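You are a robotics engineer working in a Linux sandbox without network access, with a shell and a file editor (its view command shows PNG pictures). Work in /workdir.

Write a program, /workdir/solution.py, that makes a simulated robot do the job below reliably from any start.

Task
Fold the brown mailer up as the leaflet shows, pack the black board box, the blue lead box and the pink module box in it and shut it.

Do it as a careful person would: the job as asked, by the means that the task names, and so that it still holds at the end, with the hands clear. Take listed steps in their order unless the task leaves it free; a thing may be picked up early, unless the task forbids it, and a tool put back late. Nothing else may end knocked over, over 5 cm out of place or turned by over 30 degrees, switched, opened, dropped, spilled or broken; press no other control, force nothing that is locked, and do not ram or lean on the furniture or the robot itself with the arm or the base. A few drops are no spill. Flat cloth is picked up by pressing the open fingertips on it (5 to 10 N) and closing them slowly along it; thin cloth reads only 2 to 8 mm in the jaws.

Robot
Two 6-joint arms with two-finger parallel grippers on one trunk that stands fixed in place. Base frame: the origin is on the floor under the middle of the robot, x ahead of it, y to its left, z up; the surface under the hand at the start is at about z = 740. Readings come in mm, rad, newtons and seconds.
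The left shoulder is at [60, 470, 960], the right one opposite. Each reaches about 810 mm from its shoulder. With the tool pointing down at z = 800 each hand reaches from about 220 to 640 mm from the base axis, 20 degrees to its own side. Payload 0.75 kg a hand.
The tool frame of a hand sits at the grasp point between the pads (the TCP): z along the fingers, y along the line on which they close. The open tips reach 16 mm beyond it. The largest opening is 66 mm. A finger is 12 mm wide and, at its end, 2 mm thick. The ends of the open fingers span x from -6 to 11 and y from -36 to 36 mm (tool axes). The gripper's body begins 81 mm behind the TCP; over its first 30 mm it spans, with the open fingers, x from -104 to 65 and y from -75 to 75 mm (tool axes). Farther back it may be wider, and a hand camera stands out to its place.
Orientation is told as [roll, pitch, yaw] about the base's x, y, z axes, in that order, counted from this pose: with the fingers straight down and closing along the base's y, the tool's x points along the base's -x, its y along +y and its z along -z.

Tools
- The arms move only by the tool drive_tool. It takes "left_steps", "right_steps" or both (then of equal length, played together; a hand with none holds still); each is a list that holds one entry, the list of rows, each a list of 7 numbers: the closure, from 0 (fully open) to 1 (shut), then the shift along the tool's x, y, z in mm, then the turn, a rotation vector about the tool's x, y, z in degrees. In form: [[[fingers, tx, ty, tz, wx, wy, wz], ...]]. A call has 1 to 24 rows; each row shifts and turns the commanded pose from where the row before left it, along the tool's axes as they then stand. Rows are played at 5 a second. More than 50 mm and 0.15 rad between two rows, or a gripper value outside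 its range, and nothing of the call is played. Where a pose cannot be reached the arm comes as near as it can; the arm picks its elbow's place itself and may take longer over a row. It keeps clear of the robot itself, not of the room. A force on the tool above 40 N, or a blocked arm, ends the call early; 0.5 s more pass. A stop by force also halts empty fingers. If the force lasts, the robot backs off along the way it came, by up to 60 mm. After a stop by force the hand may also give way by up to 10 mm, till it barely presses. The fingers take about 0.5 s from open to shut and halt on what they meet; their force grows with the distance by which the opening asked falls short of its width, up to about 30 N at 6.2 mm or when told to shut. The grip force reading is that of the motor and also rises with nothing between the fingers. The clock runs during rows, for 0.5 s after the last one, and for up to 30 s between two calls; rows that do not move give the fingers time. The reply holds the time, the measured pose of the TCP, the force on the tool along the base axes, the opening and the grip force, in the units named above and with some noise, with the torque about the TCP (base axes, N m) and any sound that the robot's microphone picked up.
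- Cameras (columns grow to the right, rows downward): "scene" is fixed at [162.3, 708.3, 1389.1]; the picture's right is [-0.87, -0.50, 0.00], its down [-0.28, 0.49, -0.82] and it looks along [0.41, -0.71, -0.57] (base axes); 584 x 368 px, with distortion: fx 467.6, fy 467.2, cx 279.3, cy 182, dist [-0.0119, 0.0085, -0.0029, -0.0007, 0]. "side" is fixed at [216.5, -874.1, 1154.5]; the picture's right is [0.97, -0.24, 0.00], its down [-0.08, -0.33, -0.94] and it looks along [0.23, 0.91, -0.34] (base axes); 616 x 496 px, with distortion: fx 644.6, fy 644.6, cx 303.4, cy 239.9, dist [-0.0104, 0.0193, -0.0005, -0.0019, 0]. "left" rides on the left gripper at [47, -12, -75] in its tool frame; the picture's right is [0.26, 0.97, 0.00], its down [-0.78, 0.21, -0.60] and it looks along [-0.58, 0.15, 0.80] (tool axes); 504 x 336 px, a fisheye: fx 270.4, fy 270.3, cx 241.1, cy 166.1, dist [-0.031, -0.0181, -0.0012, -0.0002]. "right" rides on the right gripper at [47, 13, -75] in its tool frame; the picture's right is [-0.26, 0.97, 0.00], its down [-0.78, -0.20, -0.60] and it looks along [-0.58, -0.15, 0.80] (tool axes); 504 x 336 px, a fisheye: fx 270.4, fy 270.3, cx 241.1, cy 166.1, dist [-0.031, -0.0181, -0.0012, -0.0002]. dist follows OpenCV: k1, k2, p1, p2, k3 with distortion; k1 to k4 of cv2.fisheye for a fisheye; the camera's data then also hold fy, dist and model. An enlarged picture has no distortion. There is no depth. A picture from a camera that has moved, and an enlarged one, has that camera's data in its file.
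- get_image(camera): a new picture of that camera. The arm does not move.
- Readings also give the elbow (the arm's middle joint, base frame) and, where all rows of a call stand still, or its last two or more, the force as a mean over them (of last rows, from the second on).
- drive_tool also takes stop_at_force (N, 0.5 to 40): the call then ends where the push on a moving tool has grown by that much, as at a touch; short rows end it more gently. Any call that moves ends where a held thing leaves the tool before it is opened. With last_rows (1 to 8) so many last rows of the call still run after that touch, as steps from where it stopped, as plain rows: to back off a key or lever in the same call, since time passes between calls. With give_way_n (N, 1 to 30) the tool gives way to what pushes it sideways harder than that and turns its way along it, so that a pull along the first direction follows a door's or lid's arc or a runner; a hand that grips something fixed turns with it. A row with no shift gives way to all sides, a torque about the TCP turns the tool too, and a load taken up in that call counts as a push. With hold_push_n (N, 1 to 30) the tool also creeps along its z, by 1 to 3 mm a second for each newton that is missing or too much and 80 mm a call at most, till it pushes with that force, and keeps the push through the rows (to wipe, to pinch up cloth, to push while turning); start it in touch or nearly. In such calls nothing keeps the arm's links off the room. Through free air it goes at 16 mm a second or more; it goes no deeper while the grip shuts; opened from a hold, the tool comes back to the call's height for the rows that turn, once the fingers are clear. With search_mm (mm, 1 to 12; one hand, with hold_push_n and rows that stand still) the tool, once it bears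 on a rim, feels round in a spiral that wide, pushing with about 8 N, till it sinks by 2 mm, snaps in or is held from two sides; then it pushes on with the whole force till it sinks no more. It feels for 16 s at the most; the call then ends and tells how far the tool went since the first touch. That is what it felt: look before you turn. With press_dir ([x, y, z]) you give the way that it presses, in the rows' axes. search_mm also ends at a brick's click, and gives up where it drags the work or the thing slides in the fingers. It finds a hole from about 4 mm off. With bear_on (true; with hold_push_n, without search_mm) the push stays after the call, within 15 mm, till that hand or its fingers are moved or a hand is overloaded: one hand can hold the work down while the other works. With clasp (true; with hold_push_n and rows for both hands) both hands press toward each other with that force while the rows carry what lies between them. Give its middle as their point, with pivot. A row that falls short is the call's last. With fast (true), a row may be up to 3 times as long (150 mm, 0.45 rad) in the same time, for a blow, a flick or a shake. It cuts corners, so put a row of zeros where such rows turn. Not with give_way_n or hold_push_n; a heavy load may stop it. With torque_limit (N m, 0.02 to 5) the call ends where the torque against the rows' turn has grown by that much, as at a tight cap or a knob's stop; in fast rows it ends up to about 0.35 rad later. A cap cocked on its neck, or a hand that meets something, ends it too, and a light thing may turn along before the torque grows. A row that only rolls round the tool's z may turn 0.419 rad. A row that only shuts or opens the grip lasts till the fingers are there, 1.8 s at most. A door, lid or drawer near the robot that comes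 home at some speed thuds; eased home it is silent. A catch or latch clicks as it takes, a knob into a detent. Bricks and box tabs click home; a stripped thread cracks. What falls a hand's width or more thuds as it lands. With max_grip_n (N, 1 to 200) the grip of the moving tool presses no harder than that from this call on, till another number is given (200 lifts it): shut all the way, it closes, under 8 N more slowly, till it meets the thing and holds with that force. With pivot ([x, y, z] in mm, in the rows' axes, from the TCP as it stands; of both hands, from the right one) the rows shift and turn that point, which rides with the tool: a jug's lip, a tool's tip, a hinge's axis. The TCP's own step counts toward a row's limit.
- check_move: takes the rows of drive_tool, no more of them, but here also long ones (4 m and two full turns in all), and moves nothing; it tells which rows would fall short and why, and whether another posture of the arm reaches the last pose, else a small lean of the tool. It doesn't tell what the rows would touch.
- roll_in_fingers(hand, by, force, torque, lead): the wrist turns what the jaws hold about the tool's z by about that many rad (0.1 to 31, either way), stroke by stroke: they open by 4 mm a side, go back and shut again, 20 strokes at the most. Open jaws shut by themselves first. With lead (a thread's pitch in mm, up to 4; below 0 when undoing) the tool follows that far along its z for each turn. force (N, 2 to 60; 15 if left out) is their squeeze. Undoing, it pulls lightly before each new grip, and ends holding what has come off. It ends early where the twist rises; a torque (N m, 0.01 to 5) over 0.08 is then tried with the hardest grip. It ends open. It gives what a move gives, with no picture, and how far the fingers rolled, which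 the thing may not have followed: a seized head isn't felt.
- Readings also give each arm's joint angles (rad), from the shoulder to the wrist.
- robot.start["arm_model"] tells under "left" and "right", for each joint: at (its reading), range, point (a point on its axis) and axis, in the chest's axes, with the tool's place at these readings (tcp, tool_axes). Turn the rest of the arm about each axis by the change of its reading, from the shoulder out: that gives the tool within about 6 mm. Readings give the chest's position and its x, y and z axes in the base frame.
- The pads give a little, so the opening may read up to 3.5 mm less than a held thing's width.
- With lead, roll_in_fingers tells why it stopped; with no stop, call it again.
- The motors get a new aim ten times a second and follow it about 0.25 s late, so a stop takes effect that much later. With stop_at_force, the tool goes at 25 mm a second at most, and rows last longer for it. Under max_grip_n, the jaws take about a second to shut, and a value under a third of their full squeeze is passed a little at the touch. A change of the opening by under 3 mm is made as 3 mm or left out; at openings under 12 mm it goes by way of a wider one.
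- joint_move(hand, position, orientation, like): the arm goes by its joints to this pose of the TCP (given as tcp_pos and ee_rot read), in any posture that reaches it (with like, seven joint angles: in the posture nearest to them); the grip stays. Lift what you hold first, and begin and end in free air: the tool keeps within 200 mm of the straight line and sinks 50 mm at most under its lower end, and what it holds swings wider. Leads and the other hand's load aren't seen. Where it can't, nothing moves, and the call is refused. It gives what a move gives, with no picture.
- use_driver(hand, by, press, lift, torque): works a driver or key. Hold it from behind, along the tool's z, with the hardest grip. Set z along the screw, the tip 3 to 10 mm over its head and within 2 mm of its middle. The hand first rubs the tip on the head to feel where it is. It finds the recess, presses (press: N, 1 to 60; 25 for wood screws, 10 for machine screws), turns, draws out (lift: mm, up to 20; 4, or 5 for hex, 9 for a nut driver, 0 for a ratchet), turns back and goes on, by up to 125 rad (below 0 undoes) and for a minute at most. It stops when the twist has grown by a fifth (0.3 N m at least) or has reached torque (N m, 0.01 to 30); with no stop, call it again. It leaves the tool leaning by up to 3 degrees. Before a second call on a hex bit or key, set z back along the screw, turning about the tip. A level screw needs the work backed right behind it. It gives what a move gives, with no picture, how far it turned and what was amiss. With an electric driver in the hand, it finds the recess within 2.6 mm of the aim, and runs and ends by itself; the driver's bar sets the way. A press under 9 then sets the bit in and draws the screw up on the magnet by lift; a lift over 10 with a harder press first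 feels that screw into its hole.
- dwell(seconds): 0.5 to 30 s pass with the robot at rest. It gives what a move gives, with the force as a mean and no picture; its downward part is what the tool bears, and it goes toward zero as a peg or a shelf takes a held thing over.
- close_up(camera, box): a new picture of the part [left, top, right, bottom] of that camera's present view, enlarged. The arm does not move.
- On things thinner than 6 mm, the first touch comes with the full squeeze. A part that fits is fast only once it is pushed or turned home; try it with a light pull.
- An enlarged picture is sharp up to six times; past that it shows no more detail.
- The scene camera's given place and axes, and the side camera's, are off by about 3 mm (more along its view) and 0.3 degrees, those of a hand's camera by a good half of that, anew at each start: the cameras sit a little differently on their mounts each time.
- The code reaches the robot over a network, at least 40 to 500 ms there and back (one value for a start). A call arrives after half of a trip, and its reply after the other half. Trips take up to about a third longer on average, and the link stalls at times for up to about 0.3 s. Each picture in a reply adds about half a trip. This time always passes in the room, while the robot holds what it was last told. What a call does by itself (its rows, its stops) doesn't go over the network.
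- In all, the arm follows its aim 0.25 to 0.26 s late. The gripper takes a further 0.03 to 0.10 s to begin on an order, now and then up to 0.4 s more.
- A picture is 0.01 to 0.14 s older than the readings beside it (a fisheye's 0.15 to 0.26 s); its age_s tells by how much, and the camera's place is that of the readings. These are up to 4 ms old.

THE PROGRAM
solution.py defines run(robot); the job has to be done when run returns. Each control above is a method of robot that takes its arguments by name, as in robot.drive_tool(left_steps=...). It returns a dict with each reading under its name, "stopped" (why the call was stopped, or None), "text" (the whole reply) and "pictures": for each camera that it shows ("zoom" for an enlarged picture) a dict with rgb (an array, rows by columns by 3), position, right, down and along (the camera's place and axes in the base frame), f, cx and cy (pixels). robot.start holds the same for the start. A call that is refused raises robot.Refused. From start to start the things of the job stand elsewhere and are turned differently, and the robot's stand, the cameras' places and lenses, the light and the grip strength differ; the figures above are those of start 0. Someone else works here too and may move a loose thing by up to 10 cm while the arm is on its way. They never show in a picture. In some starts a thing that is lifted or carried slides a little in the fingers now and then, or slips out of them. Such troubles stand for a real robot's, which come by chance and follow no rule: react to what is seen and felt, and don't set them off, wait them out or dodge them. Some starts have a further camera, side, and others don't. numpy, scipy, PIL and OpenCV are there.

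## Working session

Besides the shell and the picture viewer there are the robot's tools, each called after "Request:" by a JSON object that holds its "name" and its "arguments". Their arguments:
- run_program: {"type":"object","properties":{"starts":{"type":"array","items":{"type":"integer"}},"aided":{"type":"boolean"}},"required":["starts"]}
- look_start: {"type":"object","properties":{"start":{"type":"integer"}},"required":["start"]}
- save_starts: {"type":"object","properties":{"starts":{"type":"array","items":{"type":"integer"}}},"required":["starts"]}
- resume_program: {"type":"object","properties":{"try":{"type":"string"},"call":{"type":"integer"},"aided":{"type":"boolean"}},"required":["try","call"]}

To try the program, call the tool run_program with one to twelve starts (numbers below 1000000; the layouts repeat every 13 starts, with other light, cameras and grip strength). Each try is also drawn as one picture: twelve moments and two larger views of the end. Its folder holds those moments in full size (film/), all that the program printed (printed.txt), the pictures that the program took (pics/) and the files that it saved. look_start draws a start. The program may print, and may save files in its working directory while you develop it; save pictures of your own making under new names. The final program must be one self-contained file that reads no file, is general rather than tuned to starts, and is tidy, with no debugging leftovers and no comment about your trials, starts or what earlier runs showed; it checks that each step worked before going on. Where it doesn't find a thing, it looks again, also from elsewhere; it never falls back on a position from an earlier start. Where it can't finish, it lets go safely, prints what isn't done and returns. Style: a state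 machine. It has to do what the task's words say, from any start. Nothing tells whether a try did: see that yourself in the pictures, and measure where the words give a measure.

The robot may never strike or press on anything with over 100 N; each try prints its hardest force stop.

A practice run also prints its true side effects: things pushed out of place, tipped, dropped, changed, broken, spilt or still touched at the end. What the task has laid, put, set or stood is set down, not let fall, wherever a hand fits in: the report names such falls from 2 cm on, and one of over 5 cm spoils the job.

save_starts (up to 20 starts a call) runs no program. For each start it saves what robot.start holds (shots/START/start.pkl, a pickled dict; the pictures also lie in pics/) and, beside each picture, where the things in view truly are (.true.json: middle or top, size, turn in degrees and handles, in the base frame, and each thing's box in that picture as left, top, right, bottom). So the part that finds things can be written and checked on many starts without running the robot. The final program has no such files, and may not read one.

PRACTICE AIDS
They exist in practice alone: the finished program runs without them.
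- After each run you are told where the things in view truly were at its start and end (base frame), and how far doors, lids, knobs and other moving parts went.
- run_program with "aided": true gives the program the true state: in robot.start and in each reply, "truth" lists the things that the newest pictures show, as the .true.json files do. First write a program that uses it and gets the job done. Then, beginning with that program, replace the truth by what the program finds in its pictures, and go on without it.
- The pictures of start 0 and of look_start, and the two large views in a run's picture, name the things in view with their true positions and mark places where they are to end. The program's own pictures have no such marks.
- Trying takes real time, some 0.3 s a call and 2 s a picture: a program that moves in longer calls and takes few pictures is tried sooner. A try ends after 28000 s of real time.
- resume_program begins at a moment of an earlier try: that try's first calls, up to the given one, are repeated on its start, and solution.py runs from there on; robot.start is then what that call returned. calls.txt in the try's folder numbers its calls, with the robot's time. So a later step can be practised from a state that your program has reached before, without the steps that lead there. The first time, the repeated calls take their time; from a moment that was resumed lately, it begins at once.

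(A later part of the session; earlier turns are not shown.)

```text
truly, at the start (base frame, mm): brown mailer middle [319.0, -11.0, 741.0], turned -89.0 degrees; black board box middle [348.0, -380.0, 749.0], turned 141.0 degrees; brown mailer inside top [323.0, -11.0, 743.0], turned -89.0 degrees; blue lead box middle [452.0, 225.0, 750.0], turned -5.0 degrees; pink module box middle [465.0, -290.0, 757.0], turned -82.0 degrees; brown mailer left outer wall middle [318.0, 122.0, 741.0], turned to -0.0 degrees (shut 90.0, open 0.0); brown mailer left back ear middle [402.0, 115.0, 741.0], turned to 0.0 degrees (shut 90.0, open 0.0); brown mailer left wall top middle [318.0, 154.0, 741.0], turned to 0.0 degrees (shut 90.0, open 0.0); brown mailer left inner wall middle [317.0, 186.0, 741.0], turned to 0.0 degrees (shut 90.0, open 0.0); brown mailer back wall middle [405.0, -10.0, 741.0], turned to -0.0 degrees (shut 90.0, open 0.0); brown mailer left front ear middle [234.0, 113.0, 741.0], turned to -0.0 degrees (shut 90.0, open 0.0); brown mailer front wall middle [234.0, -12.0, 741.0], turned to 0.0 degrees (shut 90.0, open 0.0); brown mailer left lid wing middle [488.0, 104.0, 741.0], turned to 0.0 degrees (shut 90.0, open 0.0); brown mailer lid middle [489.0, -9.0, 741.0], turned to -0.0 degrees (shut 90.0, open 0.0); brown mailer right inner wall middle [321.0, -208.0, 741.0], turned to 0.0 degrees (shut 90.0, open 0.0); brown mailer right wall top middle [321.0, -176.0, 741.0], turned to 0.0 degrees (shut 90.0, open 0.0)
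truly, at the end (base frame, mm): brown mailer middle [420.0, -7.0, 741.0], turned -87.0 degrees; black board box middle [425.0, -60.0, 752.0], turned -175.0 degrees; brown mailer inside top [424.0, -7.0, 743.0], turned -87.0 degrees; blue lead box middle [427.0, 50.0, 753.0], turned 0.0 degrees; pink module box middle [424.0, -1.0, 760.0], turned -177.0 degrees; brown mailer left wall top middle [414.0, 93.0, 799.0], turned to 93.2 degrees (shut 90.0, open 0.0); brown mailer right wall top middle [426.0, -107.0, 799.0], turned to 92.3 degrees (shut 90.0, open 0.0); brown mailer right front ear middle [394.0, -109.0, 769.0], turned to 89.5 degrees (shut 90.0, open 0.0); brown mailer left front ear middle [382.0, 91.0, 769.0], turned to 89.5 degrees (shut 90.0, open 0.0); brown mailer right lid wing middle [426.0, -98.0, 776.0], turned to 93.6 degrees (shut 90.0, open 0.0); brown mailer left lid wing middle [415.0, 85.0, 776.0], turned to 90.8 degrees (shut 90.0, open 0.0); brown mailer left outer wall middle [414.0, 96.0, 771.0], turned to 89.5 degrees (shut 90.0, open 0.0); brown mailer right outer wall middle [426.0, -110.0, 771.0], turned to 89.5 degrees (shut 90.0, open 0.0); brown mailer right inner wall middle [425.0, -103.0, 771.0], turned to 87.0 degrees (shut 90.0, open 0.0); brown mailer left inner wall middle [414.0, 89.0, 771.0], turned to 86.1 degrees (shut 90.0, open 0.0); brown mailer lid middle [420.0, -7.0, 797.0], turned to 91.5 degrees (shut 90.0, open 0.0)
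truly, parts that move: brown mailer left outer wall turns from 90 (shut) to 0 (open) degrees: -0 at the start, -2 to 90.5 on the way, 89.5 at the end; brown mailer left back ear turns from 90 (shut) to 0 (open) degrees: 0 at the start, -66.3 to 150.3 on the way, 89.5 at the end; brown mailer left wall top turns from 90 (shut) to 0 (open) degrees: 0 at the start, -0.6 to 98.2 on the way, 93.2 at the end; brown mailer left inner wall turns from 90 (shut) to 0 (open) degrees: 0 at the start, -0.4 to 106.5 on the way, 86.1 at the end; brown mailer back wall turns from 90 (shut) to 0 (open) degrees: -0 at the start, -0.1 to 158.4 on the way, 91.3 at the end; brown mailer left front ear turns from 90 (shut) to 0 (open) degrees: -0 at the start, -51.7 to 155.1 on the way, 89.5 at the end; brown mailer front wall turns from 90 (shut) to 0 (open) degrees: 0 at the start, 0 to 154.4 on the way, 89.4 at the end; brown mailer left lid wing turns from 90 (shut) to 0 (open) degrees: 0 at the start, 0 to 152.1 on the way, 90.8 at the end
The mailer is folded, packed and shut.

start 910004: the program ran to its end; ended at 2208 s after 1014 calls; force stops 0; side effects: none; picture: runs/126_start910004/film.png
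truly, at the start (base frame, mm): brown mailer middle [398.0, -119.0, 741.0], turned -111.0 degrees; black board box middle [574.0, -363.0, 749.0], turned -156.0 degrees; brown mailer inside top [401.0, -120.0, 743.0], turned -111.0 degrees; blue lead box middle [557.0, 314.0, 750.0], turned -136.0 degrees; pink module box middle [446.0, -351.0, 757.0], turned 108.0 degrees; brown mailer right lid wing middle [517.0, -285.0, 741.0], turned to 0.0 degrees (shut 90.0, open 0.0); brown mailer right back ear middle [432.0, -265.0, 741.0], turned to 0.0 degrees (shut 90.0, open 0.0); brown mailer right wall top middle [339.0, -273.0, 741.0], turned to 0.0 degrees (shut 90.0, open 0.0); brown mailer right outer wall middle [351.0, -243.0, 741.0], turned to -0.0 degrees (shut 90.0, open 0.0); brown mailer right inner wall middle [328.0, -303.0, 741.0], turned to 0.0 degrees (shut 90.0, open 0.0); brown mailer left front ear middle [363.0, 28.0, 741.0], turned to -0.0 degrees (shut 90.0, open 0.0); brown mailer lid middle [556.0, -179.0, 741.0], turned to -0.0 degrees (shut 90.0, open 0.0); brown mailer back wall middle [478.0, -149.0, 741.0], turned to -0.0 degrees (shut 90.0, open 0.0); brown mailer left outer wall middle [445.0, 5.0, 741.0], turned to -0.0 degrees (shut 90.0, open 0.0); brown mailer tuck flap middle [631.0, -207.0, 741.0], turned to -0.0 degrees (shut 90.0, open 0.0); brown mailer left wall top middle [456.0, 35.0, 741.0], turned to 0.0 degrees (shut 90.0, open 0.0)
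truly, at the end (base frame, mm): brown mailer middle [404.0, -31.0, 741.0], turned -90.0 degrees; black board box middle [408.0, -85.0, 752.0], turned 3.0 degrees; brown mailer inside top [408.0, -31.0, 743.0], turned -90.0 degrees; blue lead box middle [410.0, 24.0, 753.0], turned 176.0 degrees; pink module box middle [405.0, -29.0, 760.0], turned -179.0 degrees; brown mailer left wall top middle [404.0, 70.0, 799.0], turned to 92.6 degrees (shut 90.0, open 0.0); brown mailer left lid wing middle [463.0, 83.0, 855.0], turned to 0.1 degrees (shut 90.0, open 0.0); brown mailer right wall top middle [405.0, -131.0, 799.0], turned to 93.3 degrees (shut 90.0, open 0.0); brown mailer right lid wing middle [466.0, -144.0, 855.0], turned to -3.5 degrees (shut 90.0, open 0.0); brown mailer left front ear middle [372.0, 69.0, 769.0], turned to 89.5 degrees (shut 90.0, open 0.0); brown mailer right front ear middle [373.0, -131.0, 769.0], turned to 89.5 degrees (shut 90.0, open 0.0); brown mailer left outer wall middle [404.0, 73.0, 771.0], turned to 89.5 degrees (shut 90.0, open 0.0); brown mailer right outer wall middle [405.0, -134.0, 771.0], turned to 89.5 degrees (shut 90.0, open 0.0); brown mailer left inner wall middle [404.0, 66.0, 771.0], turned to 86.7 degrees (shut 90.0, open 0.0); brown mailer right inner wall middle [405.0, -127.0, 771.0], turned to 86.0 degrees (shut 90.0, open 0.0); brown mailer left back ear middle [436.0, 70.0, 770.0], turned to 89.5 degrees (shut 90.0, open 0.0)
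truly, parts that move: brown mailer right lid wing turns from 90 (shut) to 0 (open) degrees: 0 at the start, -36 to 77.2 on the way, -3.5 at the end; brown mailer right back ear turns from 90 (shut) to 0 (open) degrees: 0 at the start, -74.3 to 146 on the way, 89.5 at the end; brown mailer right wall top turns from 90 (shut) to 0 (open) degrees: 0 at the start, -0.3 to 98.9 on the way, 93.3 at the end; brown mailer right outer wall turns from 90 (shut) to 0 (open) degrees: -0 at the start, -0 to 90.5 on the way, 89.5 at the end; brown mailer right inner wall turns from 90 (shut) to 0 (open) degrees: 0 at the start, -0.1 to 107.1 on the way, 86 at the end; brown mailer left front ear turns from 90 (shut) to 0 (open) degrees: -0 at the start, -68.1 to 155.6 on the way, 89.5 at the end; brown mailer lid turns from 90 (shut) to 0 (open) degrees: -0 at the start, -11.1 to 17.3 on the way, -1.3 at the end; brown mailer back wall turns from 90 (shut) to 0 (open) degrees: -0 at the start, -0.1 to 160.9 on the way, 89.2 at the end
Not done: the step wing right failed. The mailer is not shut yet.

start 13006: the program ran to its end; ended at 2044 s after 871 calls; force stops 0; side effects: none; picture: runs/126_start13006/film.png
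truly, at the start (base frame, mm): brown mailer middle [334.0, -59.0, 741.0], turned -94.0 degrees; black board box middle [514.0, -387.0, 749.0], turned -41.0 degrees; brown mailer inside top [338.0, -59.0, 743.0], turned -94.0 degrees; blue lead box middle [586.0, 243.0, 750.0], turned 13.0 degrees; pink module box middle [663.0, -162.0, 757.0], turned -165.0 degrees; brown mailer left outer wall middle [343.0, 73.0, 741.0], turned to -0.0 degrees (shut 90.0, open 0.0); brown mailer left wall top middle [345.0, 106.0, 741.0], turned to 0.0 degrees (shut 90.0, open 0.0); brown mailer left inner wall middle [347.0, 137.0, 741.0], turned to 0.0 degrees (shut 90.0, open 0.0); brown mailer left front ear middle [258.0, 71.0, 741.0], turned to -0.0 degrees (shut 90.0, open 0.0); brown mailer left back ear middle [426.0, 60.0, 741.0], turned to 0.0 degrees (shut 90.0, open 0.0); brown mailer right inner wall middle [321.0, -255.0, 741.0], turned to 0.0 degrees (shut 90.0, open 0.0); brown mailer right back ear middle [410.0, -189.0, 741.0], turned to 0.0 degrees (shut 90.0, open 0.0); brown mailer right wall top middle [323.0, -223.0, 741.0], turned to 0.0 degrees (shut 90.0, open 0.0); brown mailer right lid wing middle [497.0, -183.0, 741.0], turned to 0.0 degrees (shut 90.0, open 0.0); brown mailer right outer wall middle [325.0, -191.0, 741.0], turned to -0.0 degrees (shut 90.0, open 0.0); brown mailer front wall middle [249.0, -53.0, 741.0], turned to 0.0 degrees (shut 90.0, open 0.0)
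truly, at the end (base frame, mm): brown mailer middle [417.0, -17.0, 741.0], turned -87.0 degrees; black board box middle [424.0, -70.0, 752.0], turned 5.0 degrees; brown mailer inside top [421.0, -16.0, 743.0], turned -87.0 degrees; blue lead box middle [421.0, 41.0, 753.0], turned 0.0 degrees; pink module box middle [422.0, -13.0, 760.0], turned -177.0 degrees; brown mailer right wall top middle [422.0, -117.0, 799.0], turned to 92.3 degrees (shut 90.0, open 0.0); brown mailer left wall top middle [411.0, 83.0, 799.0], turned to 94.0 degrees (shut 90.0, open 0.0); brown mailer right front ear middle [390.0, -118.0, 769.0], turned to 89.5 degrees (shut 90.0, open 0.0); brown mailer left front ear middle [379.0, 82.0, 769.0], turned to 89.8 degrees (shut 90.0, open 0.0); brown mailer right lid wing middle [422.0, -107.0, 776.0], turned to 94.4 degrees (shut 90.0, open 0.0); brown mailer left lid wing middle [412.0, 75.0, 776.0], turned to 89.8 degrees (shut 90.0, open 0.0); brown mailer right outer wall middle [422.0, -120.0, 771.0], turned to 89.5 degrees (shut 90.0, open 0.0); brown mailer right inner wall middle [422.0, -113.0, 771.0], turned to 87.0 degrees (shut 90.0, open 0.0); brown mailer left outer wall middle [411.0, 87.0, 771.0], turned to 89.6 degrees (shut 90.0, open 0.0); brown mailer left inner wall middle [411.0, 80.0, 771.0], turned to 85.2 degrees (shut 90.0, open 0.0); brown mailer lid middle [417.0, -17.0, 797.0], turned to 91.5 degrees (shut 90.0, open 0.0)
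truly, parts that move: brown mailer left outer wall turns from 90 (shut) to 0 (open) degrees: -0 at the start, -0.3 to 90.5 on the way, 89.6 at the end; brown mailer left wall top turns from 90 (shut) to 0 (open) degrees: 0 at the start, -1.1 to 98.7 on the way, 94 at the end; brown mailer left inner wall turns from 90 (shut) to 0 (open) degrees: 0 at the start, 0 to 104.6 on the way, 85.2 at the end; brown mailer left front ear turns from 90 (shut) to 0 (open) degrees: -0 at the start, -71.2 to 158.1 on the way, 89.8 at the end; brown mailer left back ear turns from 90 (shut) to 0 (open) degrees: 0 at the start, -72.4 to 150.8 on the way, 89.5 at the end; brown mailer right inner wall turns from 90 (shut) to 0 (open) degrees: 0 at the start, 0 to 105.6 on the way, 87 at the end; brown mailer right back ear turns from 90 (shut) to 0 (open) degrees: 0 at the start, -72.4 to 150.7 on the way, 89.5 at the end; brown mailer right wall top turns from 90 (shut) to 0 (open) degrees: 0 at the start, -0.2 to 98.1 on the way, 92.3 at the end
The mailer is folded, packed and shut.

start 26007: the program ran to its end; ended at 2003 s after 878 calls; force stops 0; side effects: none; picture: runs/126_start26007/film.png
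truly, at the start (base frame, mm): brown mailer middle [344.0, -89.0, 741.0], turned -66.0 degrees; black board box middle [668.0, -170.0, 749.0], turned -155.0 degrees; brown mailer inside top [347.0, -87.0, 743.0], turned -66.0 degrees; blue lead box middle [407.0, 272.0, 750.0], turned -6.0 degrees; pink module box middle [327.0, -406.0, 757.0], turned 159.0 degrees; brown mailer left back ear middle [370.0, 60.0, 741.0], turned to 0.0 degrees (shut 90.0, open 0.0); brown mailer left outer wall middle [290.0, 32.0, 741.0], turned to -0.0 degrees (shut 90.0, open 0.0); brown mailer left wall top middle [276.0, 62.0, 741.0], turned to 0.0 degrees (shut 90.0, open 0.0); brown mailer left inner wall middle [263.0, 91.0, 741.0], turned to 0.0 degrees (shut 90.0, open 0.0); brown mailer back wall middle [422.0, -54.0, 741.0], turned to -0.0 degrees (shut 90.0, open 0.0); brown mailer left lid wing middle [453.0, 84.0, 741.0], turned to 0.0 degrees (shut 90.0, open 0.0); brown mailer left front ear middle [216.0, -9.0, 741.0], turned to -0.0 degrees (shut 90.0, open 0.0); brown mailer lid middle [498.0, -20.0, 741.0], turned to -0.0 degrees (shut 90.0, open 0.0); brown mailer front wall middle [266.0, -124.0, 741.0], turned to 0.0 degrees (shut 90.0, open 0.0); brown mailer right inner wall middle [424.0, -268.0, 741.0], turned to 0.0 degrees (shut 90.0, open 0.0); brown mailer tuck flap middle [572.0, 13.0, 741.0], turned to -0.0 degrees (shut 90.0, open 0.0)
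truly, at the end (base frame, mm): brown mailer middle [414.0, -9.0, 741.0], turned -87.0 degrees; black board box middle [419.0, -61.0, 752.0], turned 4.0 degrees; brown mailer inside top [418.0, -8.0, 743.0], turned -87.0 degrees; blue lead box middle [419.0, 48.0, 753.0], turned 2.0 degrees; pink module box middle [418.0, -5.0, 760.0], turned 4.0 degrees; brown mailer right wall top middle [420.0, -109.0, 799.0], turned to 92.3 degrees (shut 90.0, open 0.0); brown mailer left wall top middle [408.0, 91.0, 799.0], turned to 90.8 degrees (shut 90.0, open 0.0); brown mailer right front ear middle [388.0, -111.0, 769.0], turned to 89.5 degrees (shut 90.0, open 0.0); brown mailer left front ear middle [377.0, 89.0, 769.0], turned to 89.6 degrees (shut 90.0, open 0.0); brown mailer right lid wing middle [420.0, -99.0, 776.0], turned to 93.1 degrees (shut 90.0, open 0.0); brown mailer left lid wing middle [410.0, 82.0, 776.0], turned to 91.9 degrees (shut 90.0, open 0.0); brown mailer right outer wall middle [420.0, -112.0, 771.0], turned to 89.5 degrees (shut 90.0, open 0.0); brown mailer right inner wall middle [420.0, -105.0, 771.0], turned to 87.0 degrees (shut 90.0, open 0.0); brown mailer left outer wall middle [408.0, 95.0, 771.0], turned to 89.5 degrees (shut 90.0, open 0.0); brown mailer left inner wall middle [409.0, 88.0, 771.0], turned to 88.5 degrees (shut 90.0, open 0.0); brown mailer lid middle [415.0, -9.0, 797.0], turned to 91.5 degrees (shut 90.0, open 0.0)
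truly, parts that move: brown mailer left back ear turns from 90 (shut) to 0 (open) degrees: 0 at the start, -72.7 to 149.7 on the way, 89.5 at the end; brown mailer left outer wall turns from 90 (shut) to 0 (open) degrees: -0 at the start, -1.7 to 90 on the way, 89.5 at the end; brown mailer left wall top turns from 90 (shut) to 0 (open) degrees: 0 at the start, -0.6 to 97.4 on the way, 90.8 at the end; brown mailer left inner wall turns from 90 (shut) to 0 (open) degrees: 0 at the start, 0 to 109.8 on the way, 88.5 at the end; brown mailer back wall turns from 90 (shut) to 0 (open) degrees: -0 at the start, -0.1 to 160.4 on the way, 91.3 at the end; brown mailer left lid wing turns from 90 (shut) to 0 (open) degrees: 0 at the start, 0 to 154 on the way, 91.9 at the end; brown mailer left front ear turns from 90 (shut) to 0 (open) degrees: -0 at the start, -73.5 to 156.1 on the way, 89.6 at the end; brown mailer lid turns from 90 (shut) to 0 (open) degrees: -0 at the start, -11 to 91.5 on the way, 91.5 at the end
The mailer is folded, packed and shut.

start 39008: the program ran to its end; ended at 2090 s after 912 calls; force stops 0; side effects: none; picture: runs/126_start39008/film.png
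truly, at the start (base frame, mm): brown mailer middle [357.0, -28.0, 741.0], turned -60.0 degrees; black board box middle [362.0, -307.0, 749.0], turned -28.0 degrees; brown mailer inside top [360.0, -26.0, 743.0], turned -60.0 degrees; blue lead box middle [461.0, 249.0, 750.0], turned -11.0 degrees; pink module box middle [526.0, -339.0, 757.0], turned 49.0 degrees; brown mailer left back ear middle [366.0, 122.0, 741.0], turned to 0.0 degrees (shut 90.0, open 0.0); brown mailer left outer wall middle [290.0, 86.0, 741.0], turned to -0.0 degrees (shut 90.0, open 0.0); brown mailer left wall top middle [273.0, 114.0, 741.0], turned to 0.0 degrees (shut 90.0, open 0.0); brown mailer left inner wall middle [257.0, 141.0, 741.0], turned to 0.0 degrees (shut 90.0, open 0.0); brown mailer left lid wing middle [447.0, 156.0, 741.0], turned to 0.0 degrees (shut 90.0, open 0.0); brown mailer back wall middle [431.0, 15.0, 741.0], turned to -0.0 degrees (shut 90.0, open 0.0); brown mailer left front ear middle [221.0, 37.0, 741.0], turned to -0.0 degrees (shut 90.0, open 0.0); brown mailer lid middle [503.0, 57.0, 741.0], turned to -0.0 degrees (shut 90.0, open 0.0); brown mailer front wall middle [283.0, -71.0, 741.0], turned to 0.0 degrees (shut 90.0, open 0.0); brown mailer tuck flap middle [572.0, 98.0, 741.0], turned to -0.0 degrees (shut 90.0, open 0.0); brown mailer right front ear middle [347.0, -178.0, 741.0], turned to -0.0 degrees (shut 90.0, open 0.0)
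truly, at the end (base frame, mm): brown mailer middle [418.0, -26.0, 741.0], turned -88.0 degrees; black board box middle [428.0, -74.0, 752.0], turned 3.0 degrees; brown mailer inside top [422.0, -26.0, 743.0], turned -88.0 degrees; blue lead box middle [425.0, 33.0, 753.0], turned -1.0 degrees; pink module box middle [420.0, -21.0, 760.0], turned -175.0 degrees; brown mailer left wall top middle [414.0, 74.0, 799.0], turned to 92.6 degrees (shut 90.0, open 0.0); brown mailer right wall top middle [422.0, -126.0, 799.0], turned to 92.4 degrees (shut 90.0, open 0.0); brown mailer right front ear middle [390.0, -127.0, 769.0], turned to 89.5 degrees (shut 90.0, open 0.0); brown mailer left front ear middle [382.0, 73.0, 769.0], turned to 89.6 degrees (shut 90.0, open 0.0); brown mailer left lid wing middle [415.0, 65.0, 776.0], turned to 92.0 degrees (shut 90.0, open 0.0); brown mailer right lid wing middle [422.0, -117.0, 776.0], turned to 91.6 degrees (shut 90.0, open 0.0); brown mailer left outer wall middle [414.0, 78.0, 771.0], turned to 89.5 degrees (shut 90.0, open 0.0); brown mailer right outer wall middle [422.0, -129.0, 771.0], turned to 89.5 degrees (shut 90.0, open 0.0); brown mailer left inner wall middle [414.0, 70.0, 771.0], turned to 86.7 degrees (shut 90.0, open 0.0); brown mailer right inner wall middle [422.0, -122.0, 771.0], turned to 86.9 degrees (shut 90.0, open 0.0); brown mailer lid middle [419.0, -26.0, 797.0], turned to 91.5 degrees (shut 90.0, open 0.0)
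truly, parts that move: brown mailer left back ear turns from 90 (shut) to 0 (open) degrees: 0 at the start, -75.5 to 152.1 on the way, 89.5 at the end; brown mailer left outer wall turns from 90 (shut) to 0 (open) degrees: -0 at the start, -0.1 to 90.5 on the way, 89.5 at the end; brown mailer left wall top turns from 90 (shut) to 0 (open) degrees: 0 at the start, -0.8 to 99.2 on the way, 92.6 at the end; brown mailer left inner wall turns from 90 (shut) to 0 (open) degrees: 0 at the start, 0 to 105.9 on the way, 86.7 at the end; brown mailer left lid wing turns from 90 (shut) to 0 (open) degrees: 0 at the start, 0 to 154.2 on the way, 92 at the end; brown mailer back wall turns from 90 (shut) to 0 (open) degrees: -0 at the start, -0.1 to 161.3 on the way, 91.3 at the end; brown mailer left front ear turns from 90 (shut) to 0 (open) degrees: -0 at the start, -70.1 to 154.5 on the way, 89.6 at the end; brown mailer lid turns from 90 (shut) to 0 (open) degrees: -0 at the start, -10.5 to 91.5 on the way, 91.5 at the end
The mailer is folded, packed and shut.

start 52009: the program ran to its end; ended at 1954 s after 876 calls; force stops 0; side effects: none; picture: runs/126_start52009/film.png
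truly, at the start (base frame, mm): brown mailer middle [344.0, -70.0, 741.0], turned -77.0 degrees; black board box middle [659.0, -226.0, 749.0], turned -8.0 degrees; brown mailer inside top [348.0, -69.0, 743.0], turned -77.0 degrees; blue lead box middle [543.0, 303.0, 750.0], turned -94.0 degrees; pink module box middle [414.0, -323.0, 757.0], turned 179.0 degrees; brown mailer left wall top middle [308.0, 91.0, 741.0], turned to 0.0 degrees (shut 90.0, open 0.0); brown mailer left outer wall middle [315.0, 60.0, 741.0], turned to -0.0 degrees (shut 90.0, open 0.0); brown mailer left inner wall middle [301.0, 122.0, 741.0], turned to 0.0 degrees (shut 90.0, open 0.0); brown mailer left back ear middle [399.0, 71.0, 741.0], turned to 0.0 degrees (shut 90.0, open 0.0); brown mailer right inner wall middle [387.0, -262.0, 741.0], turned to 0.0 degrees (shut 90.0, open 0.0); brown mailer right wall top middle [380.0, -231.0, 741.0], turned to 0.0 degrees (shut 90.0, open 0.0); brown mailer left front ear middle [235.0, 34.0, 741.0], turned to -0.0 degrees (shut 90.0, open 0.0); brown mailer right outer wall middle [373.0, -199.0, 741.0], turned to -0.0 degrees (shut 90.0, open 0.0); brown mailer right front ear middle [289.0, -210.0, 741.0], turned to -0.0 degrees (shut 90.0, open 0.0); brown mailer left lid wing middle [486.0, 78.0, 741.0], turned to 0.0 degrees (shut 90.0, open 0.0); brown mailer right back ear middle [453.0, -173.0, 741.0], turned to 0.0 degrees (shut 90.0, open 0.0)
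truly, at the end (base frame, mm): brown mailer middle [404.0, -21.0, 741.0], turned -87.0 degrees; black board box middle [412.0, -73.0, 752.0], turned 9.0 degrees; brown mailer inside top [408.0, -21.0, 743.0], turned -87.0 degrees; blue lead box middle [407.0, 34.0, 753.0], turned 177.0 degrees; pink module box middle [408.0, -18.0, 760.0], turned 3.0 degrees; brown mailer left wall top middle [399.0, 79.0, 799.0], turned to 94.1 degrees (shut 90.0, open 0.0); brown mailer right wall top middle [409.0, -121.0, 799.0], turned to 92.3 degrees (shut 90.0, open 0.0); brown mailer right front ear middle [377.0, -122.0, 769.0], turned to 89.5 degrees (shut 90.0, open 0.0); brown mailer left front ear middle [367.0, 78.0, 769.0], turned to 89.6 degrees (shut 90.0, open 0.0); brown mailer right lid wing middle [410.0, -112.0, 776.0], turned to 91.4 degrees (shut 90.0, open 0.0); brown mailer left lid wing middle [400.0, 70.0, 776.0], turned to 93.5 degrees (shut 90.0, open 0.0); brown mailer left outer wall middle [399.0, 83.0, 771.0], turned to 89.5 degrees (shut 90.0, open 0.0); brown mailer right outer wall middle [409.0, -124.0, 771.0], turned to 89.5 degrees (shut 90.0, open 0.0); brown mailer right inner wall middle [409.0, -117.0, 771.0], turned to 87.0 degrees (shut 90.0, open 0.0); brown mailer left inner wall middle [399.0, 76.0, 771.0], turned to 85.2 degrees (shut 90.0, open 0.0); brown mailer lid middle [405.0, -21.0, 797.0], turned to 91.5 degrees (shut 90.0, open 0.0)
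truly, parts that move: brown mailer left wall top turns from 90 (shut) to 0 (open) degrees: 0 at the start, -0.7 to 98.4 on the way, 94.1 at the end; brown mailer left outer wall turns from 90 (shut) to 0 (open) degrees: -0 at the start, -0.1 to 90.5 on the way, 89.5 at the end; brown mailer left inner wall turns from 90 (shut) to 0 (open) degrees: 0 at the start, -0.1 to 106.3 on the way, 85.2 at the end; brown mailer left back ear turns from 90 (shut) to 0 (open) degrees: 0 at the start, -71.5 to 151.5 on the way, 89.5 at the end; brown mailer right inner wall turns from 90 (shut) to 0 (open) degrees: 0 at the start, 0 to 107.9 on the way, 87 at the end; brown mailer right wall top turns from 90 (shut) to 0 (open) degrees: 0 at the start, -0.2 to 98.5 on the way, 92.3 at the end; brown mailer left front ear turns from 90 (shut) to 0 (open) degrees: -0 at the start, -70.6 to 153.5 on the way, 89.6 at the end; brown mailer right outer wall turns from 90 (shut) to 0 (open) degrees: -0 at the start, -0.1 to 90.5 on the way, 89.5 at the end
The mailer is folded, packed and shut.

start 65010: the program ran to its end; ended at 2193 s after 935 calls; force stops 0; side effects: none; picture: runs/126_start65010/film.png
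truly, at the start (base frame, mm): brown mailer middle [350.0, -101.0, 741.0], turned -54.0 degrees; black board box middle [637.0, -208.0, 749.0], turned 85.0 degrees; brown mailer inside top [353.0, -99.0, 743.0], turned -54.0 degrees; blue lead box middle [385.0, 238.0, 750.0], turned -59.0 degrees; pink module box middle [414.0, -385.0, 757.0], turned -52.0 degrees; brown mailer left back ear middle [344.0, 49.0, 741.0], turned to 0.0 degrees (shut 90.0, open 0.0); brown mailer left lid wing middle [421.0, 90.0, 741.0], turned to 0.0 degrees (shut 90.0, open 0.0); brown mailer left outer wall middle [272.0, 6.0, 741.0], turned to -0.0 degrees (shut 90.0, open 0.0); brown mailer left wall top middle [253.0, 32.0, 741.0], turned to 0.0 degrees (shut 90.0, open 0.0); brown mailer left inner wall middle [234.0, 58.0, 741.0], turned to 0.0 degrees (shut 90.0, open 0.0); brown mailer back wall middle [419.0, -51.0, 741.0], turned to -0.0 degrees (shut 90.0, open 0.0); brown mailer lid middle [487.0, -2.0, 741.0], turned to -0.0 degrees (shut 90.0, open 0.0); brown mailer left front ear middle [208.0, -50.0, 741.0], turned to -0.0 degrees (shut 90.0, open 0.0); brown mailer right inner wall middle [465.0, -260.0, 741.0], turned to 0.0 degrees (shut 90.0, open 0.0); brown mailer tuck flap middle [552.0, 45.0, 741.0], turned to -0.0 degrees (shut 90.0, open 0.0); brown mailer right wall top middle [446.0, -235.0, 741.0], turned to 0.0 degrees (shut 90.0, open 0.0)
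truly, at the end (base frame, mm): brown mailer middle [410.0, -18.0, 741.0], turned -87.0 degrees; black board box middle [417.0, -73.0, 752.0], turned 6.0 degrees; brown mailer inside top [414.0, -17.0, 743.0], turned -87.0 degrees; blue lead box middle [417.0, 38.0, 753.0], turned 179.0 degrees; pink module box middle [414.0, -17.0, 760.0], turned 4.0 degrees; brown mailer right wall top middle [415.0, -118.0, 799.0], turned to 92.1 degrees (shut 90.0, open 0.0); brown mailer left wall top middle [405.0, 83.0, 799.0], turned to 93.2 degrees (shut 90.0, open 0.0); brown mailer right front ear middle [383.0, -119.0, 769.0], turned to 89.5 degrees (shut 90.0, open 0.0); brown mailer left front ear middle [373.0, 81.0, 769.0], turned to 89.7 degrees (shut 90.0, open 0.0); brown mailer right lid wing middle [415.0, -109.0, 776.0], turned to 90.3 degrees (shut 90.0, open 0.0); brown mailer left lid wing middle [406.0, 73.0, 776.0], turned to 93.2 degrees (shut 90.0, open 0.0); brown mailer right outer wall middle [415.0, -121.0, 771.0], turned to 89.5 degrees (shut 90.0, open 0.0); brown mailer right inner wall middle [415.0, -114.0, 771.0], turned to 87.2 degrees (shut 90.0, open 0.0); brown mailer left outer wall middle [405.0, 86.0, 771.0], turned to 89.5 degrees (shut 90.0, open 0.0); brown mailer left inner wall middle [405.0, 79.0, 771.0], turned to 86.1 degrees (shut 90.0, open 0.0); brown mailer lid middle [410.0, -17.0, 797.0], turned to 91.5 degrees (shut 90.0, open 0.0)
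truly, parts that move: brown mailer left back ear turns from 90 (shut) to 0 (open) degrees: 0 at the start, -74.2 to 151.9 on the way, 89.5 at the end; brown mailer left lid wing turns from 90 (shut) to 0 (open) degrees: 0 at the start, 0 to 155.9 on the way, 93.2 at the end; brown mailer left outer wall turns from 90 (shut) to 0 (open) degrees: -0 at the start, -2.6 to 90.5 on the way, 89.5 at the end; brown mailer left wall top turns from 90 (shut) to 0 (open) degrees: 0 at the start, -0.8 to 98.7 on the way, 93.2 at the end; brown mailer left inner wall turns from 90 (shut) to 0 (open) degrees: 0 at the start, -0.1 to 104.7 on the way, 86.1 at the end; brown mailer back wall turns from 90 (shut) to 0 (open) degrees: -0 at the start, -0.1 to 160.9 on the way, 91.3 at the end; brown mailer lid turns from 90 (shut) to 0 (open) degrees: -0 at the start, -9.7 to 91.5 on the way, 91.5 at the end; brown mailer left front ear turns from 90 (shut) to 0 (open) degrees: -0 at the start, -74.7 to 154.9 on the way, 89.7 at the end
The mailer is folded, packed and shut.
```

```bash
cd /workdir; cmp solution.py tmp/final_v12.py && echo same; ls runs/126_start910004; ls runs/126_start910004/pics | wc -l; cat runs/126_start910004/printed.txt | tail -20; tail -80 runs/126_start910004/calls.txt
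```

```text
same
calls.txt
film
film.png
pics
printed.txt
solution.py
704
Not done: the step wing right failed. The mailer is not shut yet.
935 2015.7 s get_image
936 2015.9 s get_image
937 2018.0 s drive_tool
938 2018.2 s get_image
939 2018.5 s get_image
940 2018.8 s close_up
941 2019.1 s close_up
942 2037.9 s drive_tool
943 2041.3 s drive_tool
944 2041.5 s get_image
945 2041.7 s get_image
946 2042.0 s close_up
947 2042.3 s close_up
948 2046.1 s drive_tool
949 2047.1 s drive_tool
950 2048.0 s drive_tool
951 2048.9 s drive_tool
952 2050.6 s drive_tool
953 2050.8 s get_image
954 2051.1 s get_image
955 2051.4 s close_up
956 2051.7 s close_up
957 2059.0 s drive_tool
958 2059.9 s drive_tool
959 2060.8 s drive_tool
960 2061.7 s drive_tool
961 2067.3 s drive_tool
962 2068.8 s drive_tool
963 2084.5 s dwell
964 2087.2 s drive_tool
965 2092.8 s drive_tool
966 2097.1 s drive_tool
967 2101.1 s drive_tool
968 2101.3 s get_image
969 2101.5 s get_image
970 2103.6 s drive_tool
971 2103.8 s get_image
972 2104.1 s get_image
973 2104.4 s close_up
974 2104.7 s close_up
975 2119.9 s drive_tool
976 2123.2 s drive_tool
977 2123.4 s get_image
978 2123.7 s get_image
979 2124.0 s close_up
980 2124.3 s close_up
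981 2127.6 s drive_tool
982 2128.6 s drive_tool
983 2129.5 s drive_tool
984 2130.4 s drive_tool
985 2132.1 s drive_tool
986 2132.3 s get_image
987 2132.5 s get_image
988 2132.8 s close_up
989 2133.1 s close_up
990 2139.9 s drive_tool
991 2140.8 s drive_tool
992 2141.7 s drive_tool
993 2147.4 s drive_tool
994 2148.9 s drive_tool
995 2164.6 s dwell
996 2167.3 s drive_tool
997 2172.9 s drive_tool
998 2177.2 s drive_tool
999 2181.2 s drive_tool
1000 2181.3 s get_image
1001 2181.6 s get_image
1002 2183.7 s drive_tool
1003 2183.9 s get_image
1004 2184.2 s get_image
1005 2184.5 s close_up
1006 2184.8 s close_up
1007 2196.3 s drive_tool
1008 2198.4 s drive_tool
1009 2199.3 s drive_tool
1010 2201.6 s drive_tool
1011 2203.5 s drive_tool
1012 2205.4 s drive_tool
1013 2206.3 s drive_tool
1014 2208.4 s drive_tool
```

```bash
cd /workdir; cat parts/60_pack.py | sed -n '/^class Closing/,$p'
```

```text
class Closing(Workplace):
    """The steps that shut the lid."""

    def hold_contents(self, hand):
        """Pin the mailer through the box in its middle."""
        self.pin(hand, [self.gate(hand, grip=1.0), self.at(hand, -30, 20, 110, (0, 20, 22, 195))],
                 [self.at(hand, -8, 5, 52)], self.at(hand, -8, 5, 38, pace=6), LIGHT_HOLD)

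    def leave_contents(self, hand):
        self.move({hand: [Goal(force=np.zeros(3), rows=2), Goal(shift=10 * UP, pace=5),
                          self.at(hand, -35, 20, 95), self.at(hand, -70, 210, 130, (0, 15, 10, 190)),
                          self.at(hand, -60, 220, 140, (0, 20))]})

    def fold_wing(self, hand, bend):
        """Sweep a wing round with the shut fingertips, coming from the side. The lid gives way
        at first, and the fingers follow it."""
        start, lid = self.angle(hand, "wing"), self.angle(hand, "lid")

        def face(a, reach=39, off=0, push=0.0, **more):
            point = (LID_U + 47, WING_V + reach, np.interp(a, [0, 70, 110], [-7, -3, -3]) - off)
            angles = {"wing": a, "lid": lid + push * np.interp(a, [60, 100], [6, 0])}
            goal = self.on(hand, "wing", point, angles, None, (0, 0, push), grip=1.0, **more)
            yaw = np.interp(a, [0, 70, 150], [-26, -8, 12])
            goal.axes = self.mailer.axes @ attitude(hand, yaw, 76, 0, -72)
            return goal

        self.move({hand: [face(start, 100, 16), face(start, 39, 16)]}, settle=True)
        say(self,hand,f'wing from {start:.0f}'); see(self,'wing0',size=400,at=(0,0,100),cam='scene')
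        self.move({hand: [face(a, push=np.interp(a - start, [0, 18], [0.3, 1.3]))
                          for a in np.linspace(start, bend, 28)]})
        self.wait(SETTING_TIME); say(self,hand,'swept'); see(self,'wing',size=400,at=(0,0,100),cam='scene')
        self.mailer.angles[hand + " wing"] = 90
        self.move({hand: [*(face(a) for a in range(140, 79, -10)), face(80, off=70)]})

    def from_front(self, pitch, lean=18):
        """The right hand's axes, closing across the lid's creases and swung toward the robot."""
        return self.mailer.axes @ turn([0, -1, 0], pitch) @ attitude("right", 0, lean, 0, -90)

    def crease_tuck(self):
        """Take the tuck flap by its edge and bend it forward while the lid stays upright."""
        def held(lid, tuck, reach=32, slack=0, **more):
            return self.on("right", "tuck", (TUCK_U + reach, 40, CARD / 2), {"lid": lid, "tuck": tuck},
                           axes=self.from_front(lid + tuck + slack), **more)

        lid, tuck = self.mailer.angles["lid"], self.mailer.angles["tuck"]
        self.move({"right": [self.at("right", -10, 200, 260, (0, 30, 0, -90), grip=0.4),
                             held(lid, tuck, 68, slack=8)]}, settle=True)
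        self.move({"right": [held(lid, tuck, pace=10)]}, settle=True)
        self.move({"right": [Goal(grip=1.0, rows=4)]})
        say(self,'right','grasp')
        if self.body.gap("right") < 0.8:
            raise Trouble("the tuck flap is not in the fingers")
        self.move({"right": [held(1, tuck, pace=5),
                             *(held(1, a, slack=min(a - tuck, 3)) for a in np.arange(tuck + 3, 94, 3))]})
        self.wait(SETTING_TIME)
        say(self,'right','tuck'); see(self,'bent',size=400,at=(0,0,100),cam='scene')
        self.mailer.angles.update({"lid": 3, "tuck": 57})
        self.move({"right": [*(held(1, a) for a in range(90, 54, -6)), Goal(grip=0.6, rows=3),
                             held(1, 54, 75, pace=15)]})

    def tuck_in(self):
        """Get the ridge between lid and tuck flap into the jaws and lead the flap into the box;
        then the rear finger alone presses the lid home."""
        def by_flap(lid, tuck, reach, pitch, back, down, off=0):
            goal = self.on("right", "tuck", (TUCK_U + reach, 10, -off), {"lid": lid, "tuck": tuck},
                           axes=self.from_front(pitch, np.interp(lid, [0, 40], [24, 10])),
                           finger=-20.5, grip=1 - 41 / 66)
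            goal.force = self.mailer.axes @ [back / 2, 0, -down / 1.35]
            return goal

        def by_lid(lid, gap, pitch, back, down):
            goal = self.on("right", "lid", (TUCK_U - 38, 10, 0), {"lid": lid},
                           axes=self.from_front(pitch, 10), finger=gap / 2, grip=1 - gap / 66)
            goal.force = self.mailer.axes @ [back / 2, 0, -down / 1.35]
            return goal

        def follow(place, *stations):
            for first, last in zip(stations, stations[1:]):
                goals = [place(*station) for station in np.linspace(first, last, 8)[1:]]
                self.move({"right": goals, "left": [Goal(force=-LIGHT_HOLD * UP - goal.force * [1, 1, 0])
                                                    for goal in goals]})
                say(self,'right',finger=-20.5); see(self,str(last),size=350,at=(0,0,70),cam='scene',save=last[0]>44)
                if self.arms["right"].lag()[2] > 7:
                    raise Trouble("the lid is held up")

        lid = np.clip(self.mailer.angles["lid"], 0, 10)
        start = (lid, 55, 38, 0, 0, 0)
        self.move({"right": [by_flap(lid, 55, 38, 8, 0, 0, off=45), by_flap(*start, off=10)]}, settle=True)
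        follow(by_flap, start, (10, 75, 38, 0, -1.5, 3.5), (22, 95, 38, 0, 0, 5.5),
               (35, 116, 37, 3, 0.5, 6), (52, 120, 38, 22, 1.5, 5.5), (70, 118, 38, 38, 3, 4.5))
        follow(by_lid, (70, 41, 38, 3, 4.5), (73, 56, 0, -1, 4), (92, 60, -6, 0, 10))
        self.wait(SETTING_TIME)
        self.mailer.angles.update({"lid": 90, "tuck": 89})
        self.let_go(*HANDS)
```

```bash
cd /workdir; cat parts/70_states.py
```

```text
# ---------------------------------------------------------------- the state machine

class Job(Folding, Packing, Closing):
    """Each state does one step and looks at what came of it. The next state is the first
    step that, by what was seen, is not yet done; after trouble it is "recover"."""

    TRIES = {"survey": 3, "search": 12, "centre": 10, "side_wall": 5, "pack": 7, "recover": 30}

    AT_BOX_PLACE = ("ears", "side_wall", "pack", "wing", "lid")

    def __init__(self, robot):
        super().__init__(robot)
        self.tries, self.watched = {}, []
        self.clicked, self.packed = dict.fromkeys(HANDS, 0), set()

    def work(self, state=("survey",)):
        """Go from state to state; gives the state at which it gave up, or None."""
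        while state:
            mark(self,state)
            self.tries[state] = self.tried(*state) + 1
            if self.tries[state] > self.TRIES.get(state[0], 4):
                return state
            try:
                getattr(self, "do_" + state[0])(*state[1:])
                state = self.next_state()
            except (Trouble, ValueError, self.body.robot.Refused) as trouble:
                print("trouble:", trouble)
                oops(self,trouble)
                state = ("recover",)

    def tried(self, *state):
        return self.tries.get(state, 0)

    def next_state(self):
        if self.mailer is None:
            return ("survey",)
        if self.lost():
            return ("search",)
        state = self.next_fold() or self.next_box() or self.next_lid_step()
        if state and state[0] in self.AT_BOX_PLACE and self.has_strayed(self.tried(*state)):
            return ("clear", self.held.name) if self.held else ("centre", BOX_PLACE)
        return state

    def next_fold(self):
        open_sides = [hand for hand in ("right", "left") if not self.is_locked(hand)]
        if self.packed or not open_sides:
            return None
        if self.in_the_way():
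            return "clear", (self.held or self.in_the_way()[0]).name
        if max(self.angle(hand, "outer", "rim", "inner") for hand in HANDS) < 10:
            state = self.next_wall()
            if state:
                return state
        for hand in open_sides:
            if self.open_ears(hand) and self.angle(hand, "outer") < 20:
                return "ears", hand
        return "side_wall", open_sides[0]

    def next_wall(self):
        angles = self.mailer.angles
        if angles["back"] < 84 - 2 * self.tried("back_wall") and angles["front"] < 60:
            if not self.is_at(BACK_WALL_PLACE):
                return "centre", BACK_WALL_PLACE
            return ("handle",) if angles["back"] < 15 and angles["right wing"] < 25 else ("back_wall",)
        if not self.is_at(BOX_PLACE):
            return "centre", BOX_PLACE
        ears = max(self.angle(hand, "front ear") for hand in HANDS)
        if ears < 30 and angles["front"] < 93 - 2 * self.tried("front_wall"):
            return ("front_wall",)

    def next_box(self):
        for name in PACKING:
            if name not in self.packed and not self.is_in_place(name):
                return "pack", name
            self.packed.add(name)

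    def next_lid_step(self):
        """A wing that stands short of square would land on the side wall."""
        if self.mailer.angles["lid"] < 45:
            for hand in ("right", "left"):
                if self.angle(hand, "wing") < 87 + self.tried("lid") - self.tried("wing", hand):
                    return "wing", hand
        if self.mailer.angles["lid"] < 86:
            return ("lid",)

    def has_strayed(self, tries):
        """Whether the mailer is far from its place, and has sides by which to draw it back.
        Less is allowed for a step that has been tried before."""
        return not self.is_at(BOX_PLACE, max(0, 14 - 7 * tries)) and all(
            self.is_locked(hand) or self.angle(hand, "outer") < 10 for hand in HANDS)

    def is_at(self, place, slack=0):
        slack += self.tried("centre", place)
        miss = np.abs([self.mailer.x - place[0], self.mailer.y - place[1], wrap(self.mailer.heading)])
        return (miss < [9 + slack, 12 + slack, 3.5 + slack / 2]).all()

    def is_in_place(self, name):
        item, slack = self.items[name], 4 * self.tried("pack", name) ** 2
        miss = self.mailer.to_local(item.centre)[1] - PACKING[name]
        twist = wrap(item.heading - self.mailer.heading, 180)
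        return not self.held and self.is_inside(item) and max(abs(miss), abs(twist)) < 8 + slack

    def open_ears(self, hand):
        return [wall for wall in ("front", "back")
                if self.angle(hand, wall + " ear") < 80 - 3 * self.tried("ears", hand)]

    def is_locked(self, hand):
        """An outer wall that is not locked springs open."""
        return self.angle(hand, "outer") > 84 and self.clicked[hand] + self.tried("side_wall", hand) > 2

    def watch(self, *creases, hands=HANDS):
        """Name the creases that the step will change."""
        self.watched = [name for name in CREASES
                        if any(name == sided(hand, crease) for hand in hands for crease in creases)]

    def do_recover(self):
        if self.held:
            with suppress(Trouble):
                self.check_grip()
        self.withdraw_both()
        if self.mailer:
            self.inspect(self.watched, [OTHER[self.held.hand]] if self.held else HANDS)

    def do_survey(self):
        self.survey()

    def do_search(self):
        self.find_items()

    def do_clear(self, name):
        self.watch()
        self.pick(name)
        self.park()
        if not self.in_the_way():
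            self.inspect()

    def do_centre(self, place):
        self.watch()
        self.slide(*place, 0)
        self.inspect()

    def do_handle(self):
        self.watch("wing", hands=["right"])
        self.raise_wing()
        self.inspect(self.watched)

    def do_back_wall(self):
        self.watch("front", "back", "lid", "back ear", "wing")
        if self.mailer.angles["front"] < 12 and self.mailer.angles["back"] < 15:
            self.hold("left", -74, 60, (-20, 15, 2))
            self.take_wing()
            self.start_front_crease()
            self.inspect(["front"], ["left"], target=(-60, 0, 10))
            if self.mailer.angles["front"] < 12:
                raise Trouble("the front wall has stayed flat")
        else:
            self.take_wing()
        self.fold_back_wall()
        self.inspect(self.watched)

    def do_front_wall(self):
        self.watch("front", "back", "front ear")
        self.fold_front_wall()
        self.inspect(self.watched)

    def do_ears(self, hand):
        self.watch("front", "back", "front ear", "back ear", hands=[hand])
        self.reach_in(OTHER[hand], -2, 15, (0, 21, 9, 190), down=LIGHT_HOLD + 2)
        self.move({hand: [self.at(hand, -60, 190, 110, (0, 30, 0, -30), grip=1.0)]})
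        for wall in self.open_ears(hand):
            self.fold_ear(hand, wall, EAR_REACH - 4 * min(self.tried("ears", hand) - 1, 2))
        self.move({hand: [self.at(hand, -60, 210, 130, (0, 20))]})
        self.reach_out(OTHER[hand])
        self.inspect(self.watched)

    def do_side_wall(self, hand):
        self.watch("outer", "rim", "inner", hands=[hand])
        self.reach_in(OTHER[hand], -2, 45 if hand == "right" else 41, (0, 19, 9, 190))
        if self.angle(hand, "outer", "rim", "inner") < 12:
            self.start_flap(hand)
            self.inspect(self.watched, [hand], **FLAP_VIEWS)
            if self.angle(hand, "outer", "rim", "inner") < 10:
                raise Trouble("the side flap has stayed flat")
        if self.angle(hand, "outer") < 30:
            self.raise_side_wall(hand)
            self.inspect(self.watched, [hand], **FLAP_VIEWS)
            if self.angle(hand, "outer") < 30:
                raise Trouble("the side wall has not come up")
        clicks = self.body.clicks
        self.roll_side_wall(hand)
        self.lock_side_wall(hand)
        self.seat_side_wall(hand)
        self.clicked[hand] += self.body.clicks - clicks
        self.reach_out(OTHER[hand])
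        self.inspect([hand + " outer", "front", "back"] if self.clicked[hand] >= 2 else self.watched)

    def do_pack(self, name):
        self.watch()
        if len(self.packed) == 2 and not self.held and not self.is_inside(self.items[name]):
            self.spread(self.items[name].hand)
        self.pick(name)
        self.put(PACKING[name] + (0, 0, -4, 4)[(self.tried("pack", name) - 1) % 4])
        self.inspect()

    def do_wing(self, hand):
        self.watch("lid", "wing", hands=[hand])
        self.hold_contents(OTHER[hand])
        self.fold_wing(hand, WING_BEND + 4 * (self.tried("wing", hand) - 1))
        self.leave_contents(OTHER[hand])
        self.inspect(self.watched, **LID_VIEWS)

    def do_lid(self):
        self.watch("lid", "tuck")
        self.hold_rim("left")
        if self.mailer.angles["tuck"] < 45:
            self.crease_tuck()
            self.inspect(self.watched, ["right"], **LID_VIEWS)
            if self.mailer.angles["tuck"] < 45:
                raise Trouble("the tuck flap has stayed straight")
        self.watch("lid", "tuck", "wing")
        self.tuck_in()
        self.inspect(["lid", "tuck"])

    def give_up(self, state):
        """Put back a box that is held, clear the hands and tell what is left to do."""
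        if self.held:
            with suppress(Trouble, self.body.robot.Refused):
                item = self.held
                self.carry(80, *(self.at_item(item, item.grip_height + z) for z in (80, 14)))
                self.set_down(self.at_item(item, item.grip_height), 16)
        self.withdraw_both()
        left_out = [name for name in PACKING if name not in self.packed]
        print(f"Not done: the step {' '.join(map(str, state))} failed. The mailer is not shut",
              f"and these boxes are not packed: {', '.join(left_out)}." if left_out else "yet.")


def run(robot):
    job = Job(robot)
    failed = job.work()
    if failed:
        job.give_up(failed)
    else:
        print("The mailer is folded, packed and shut.")
```

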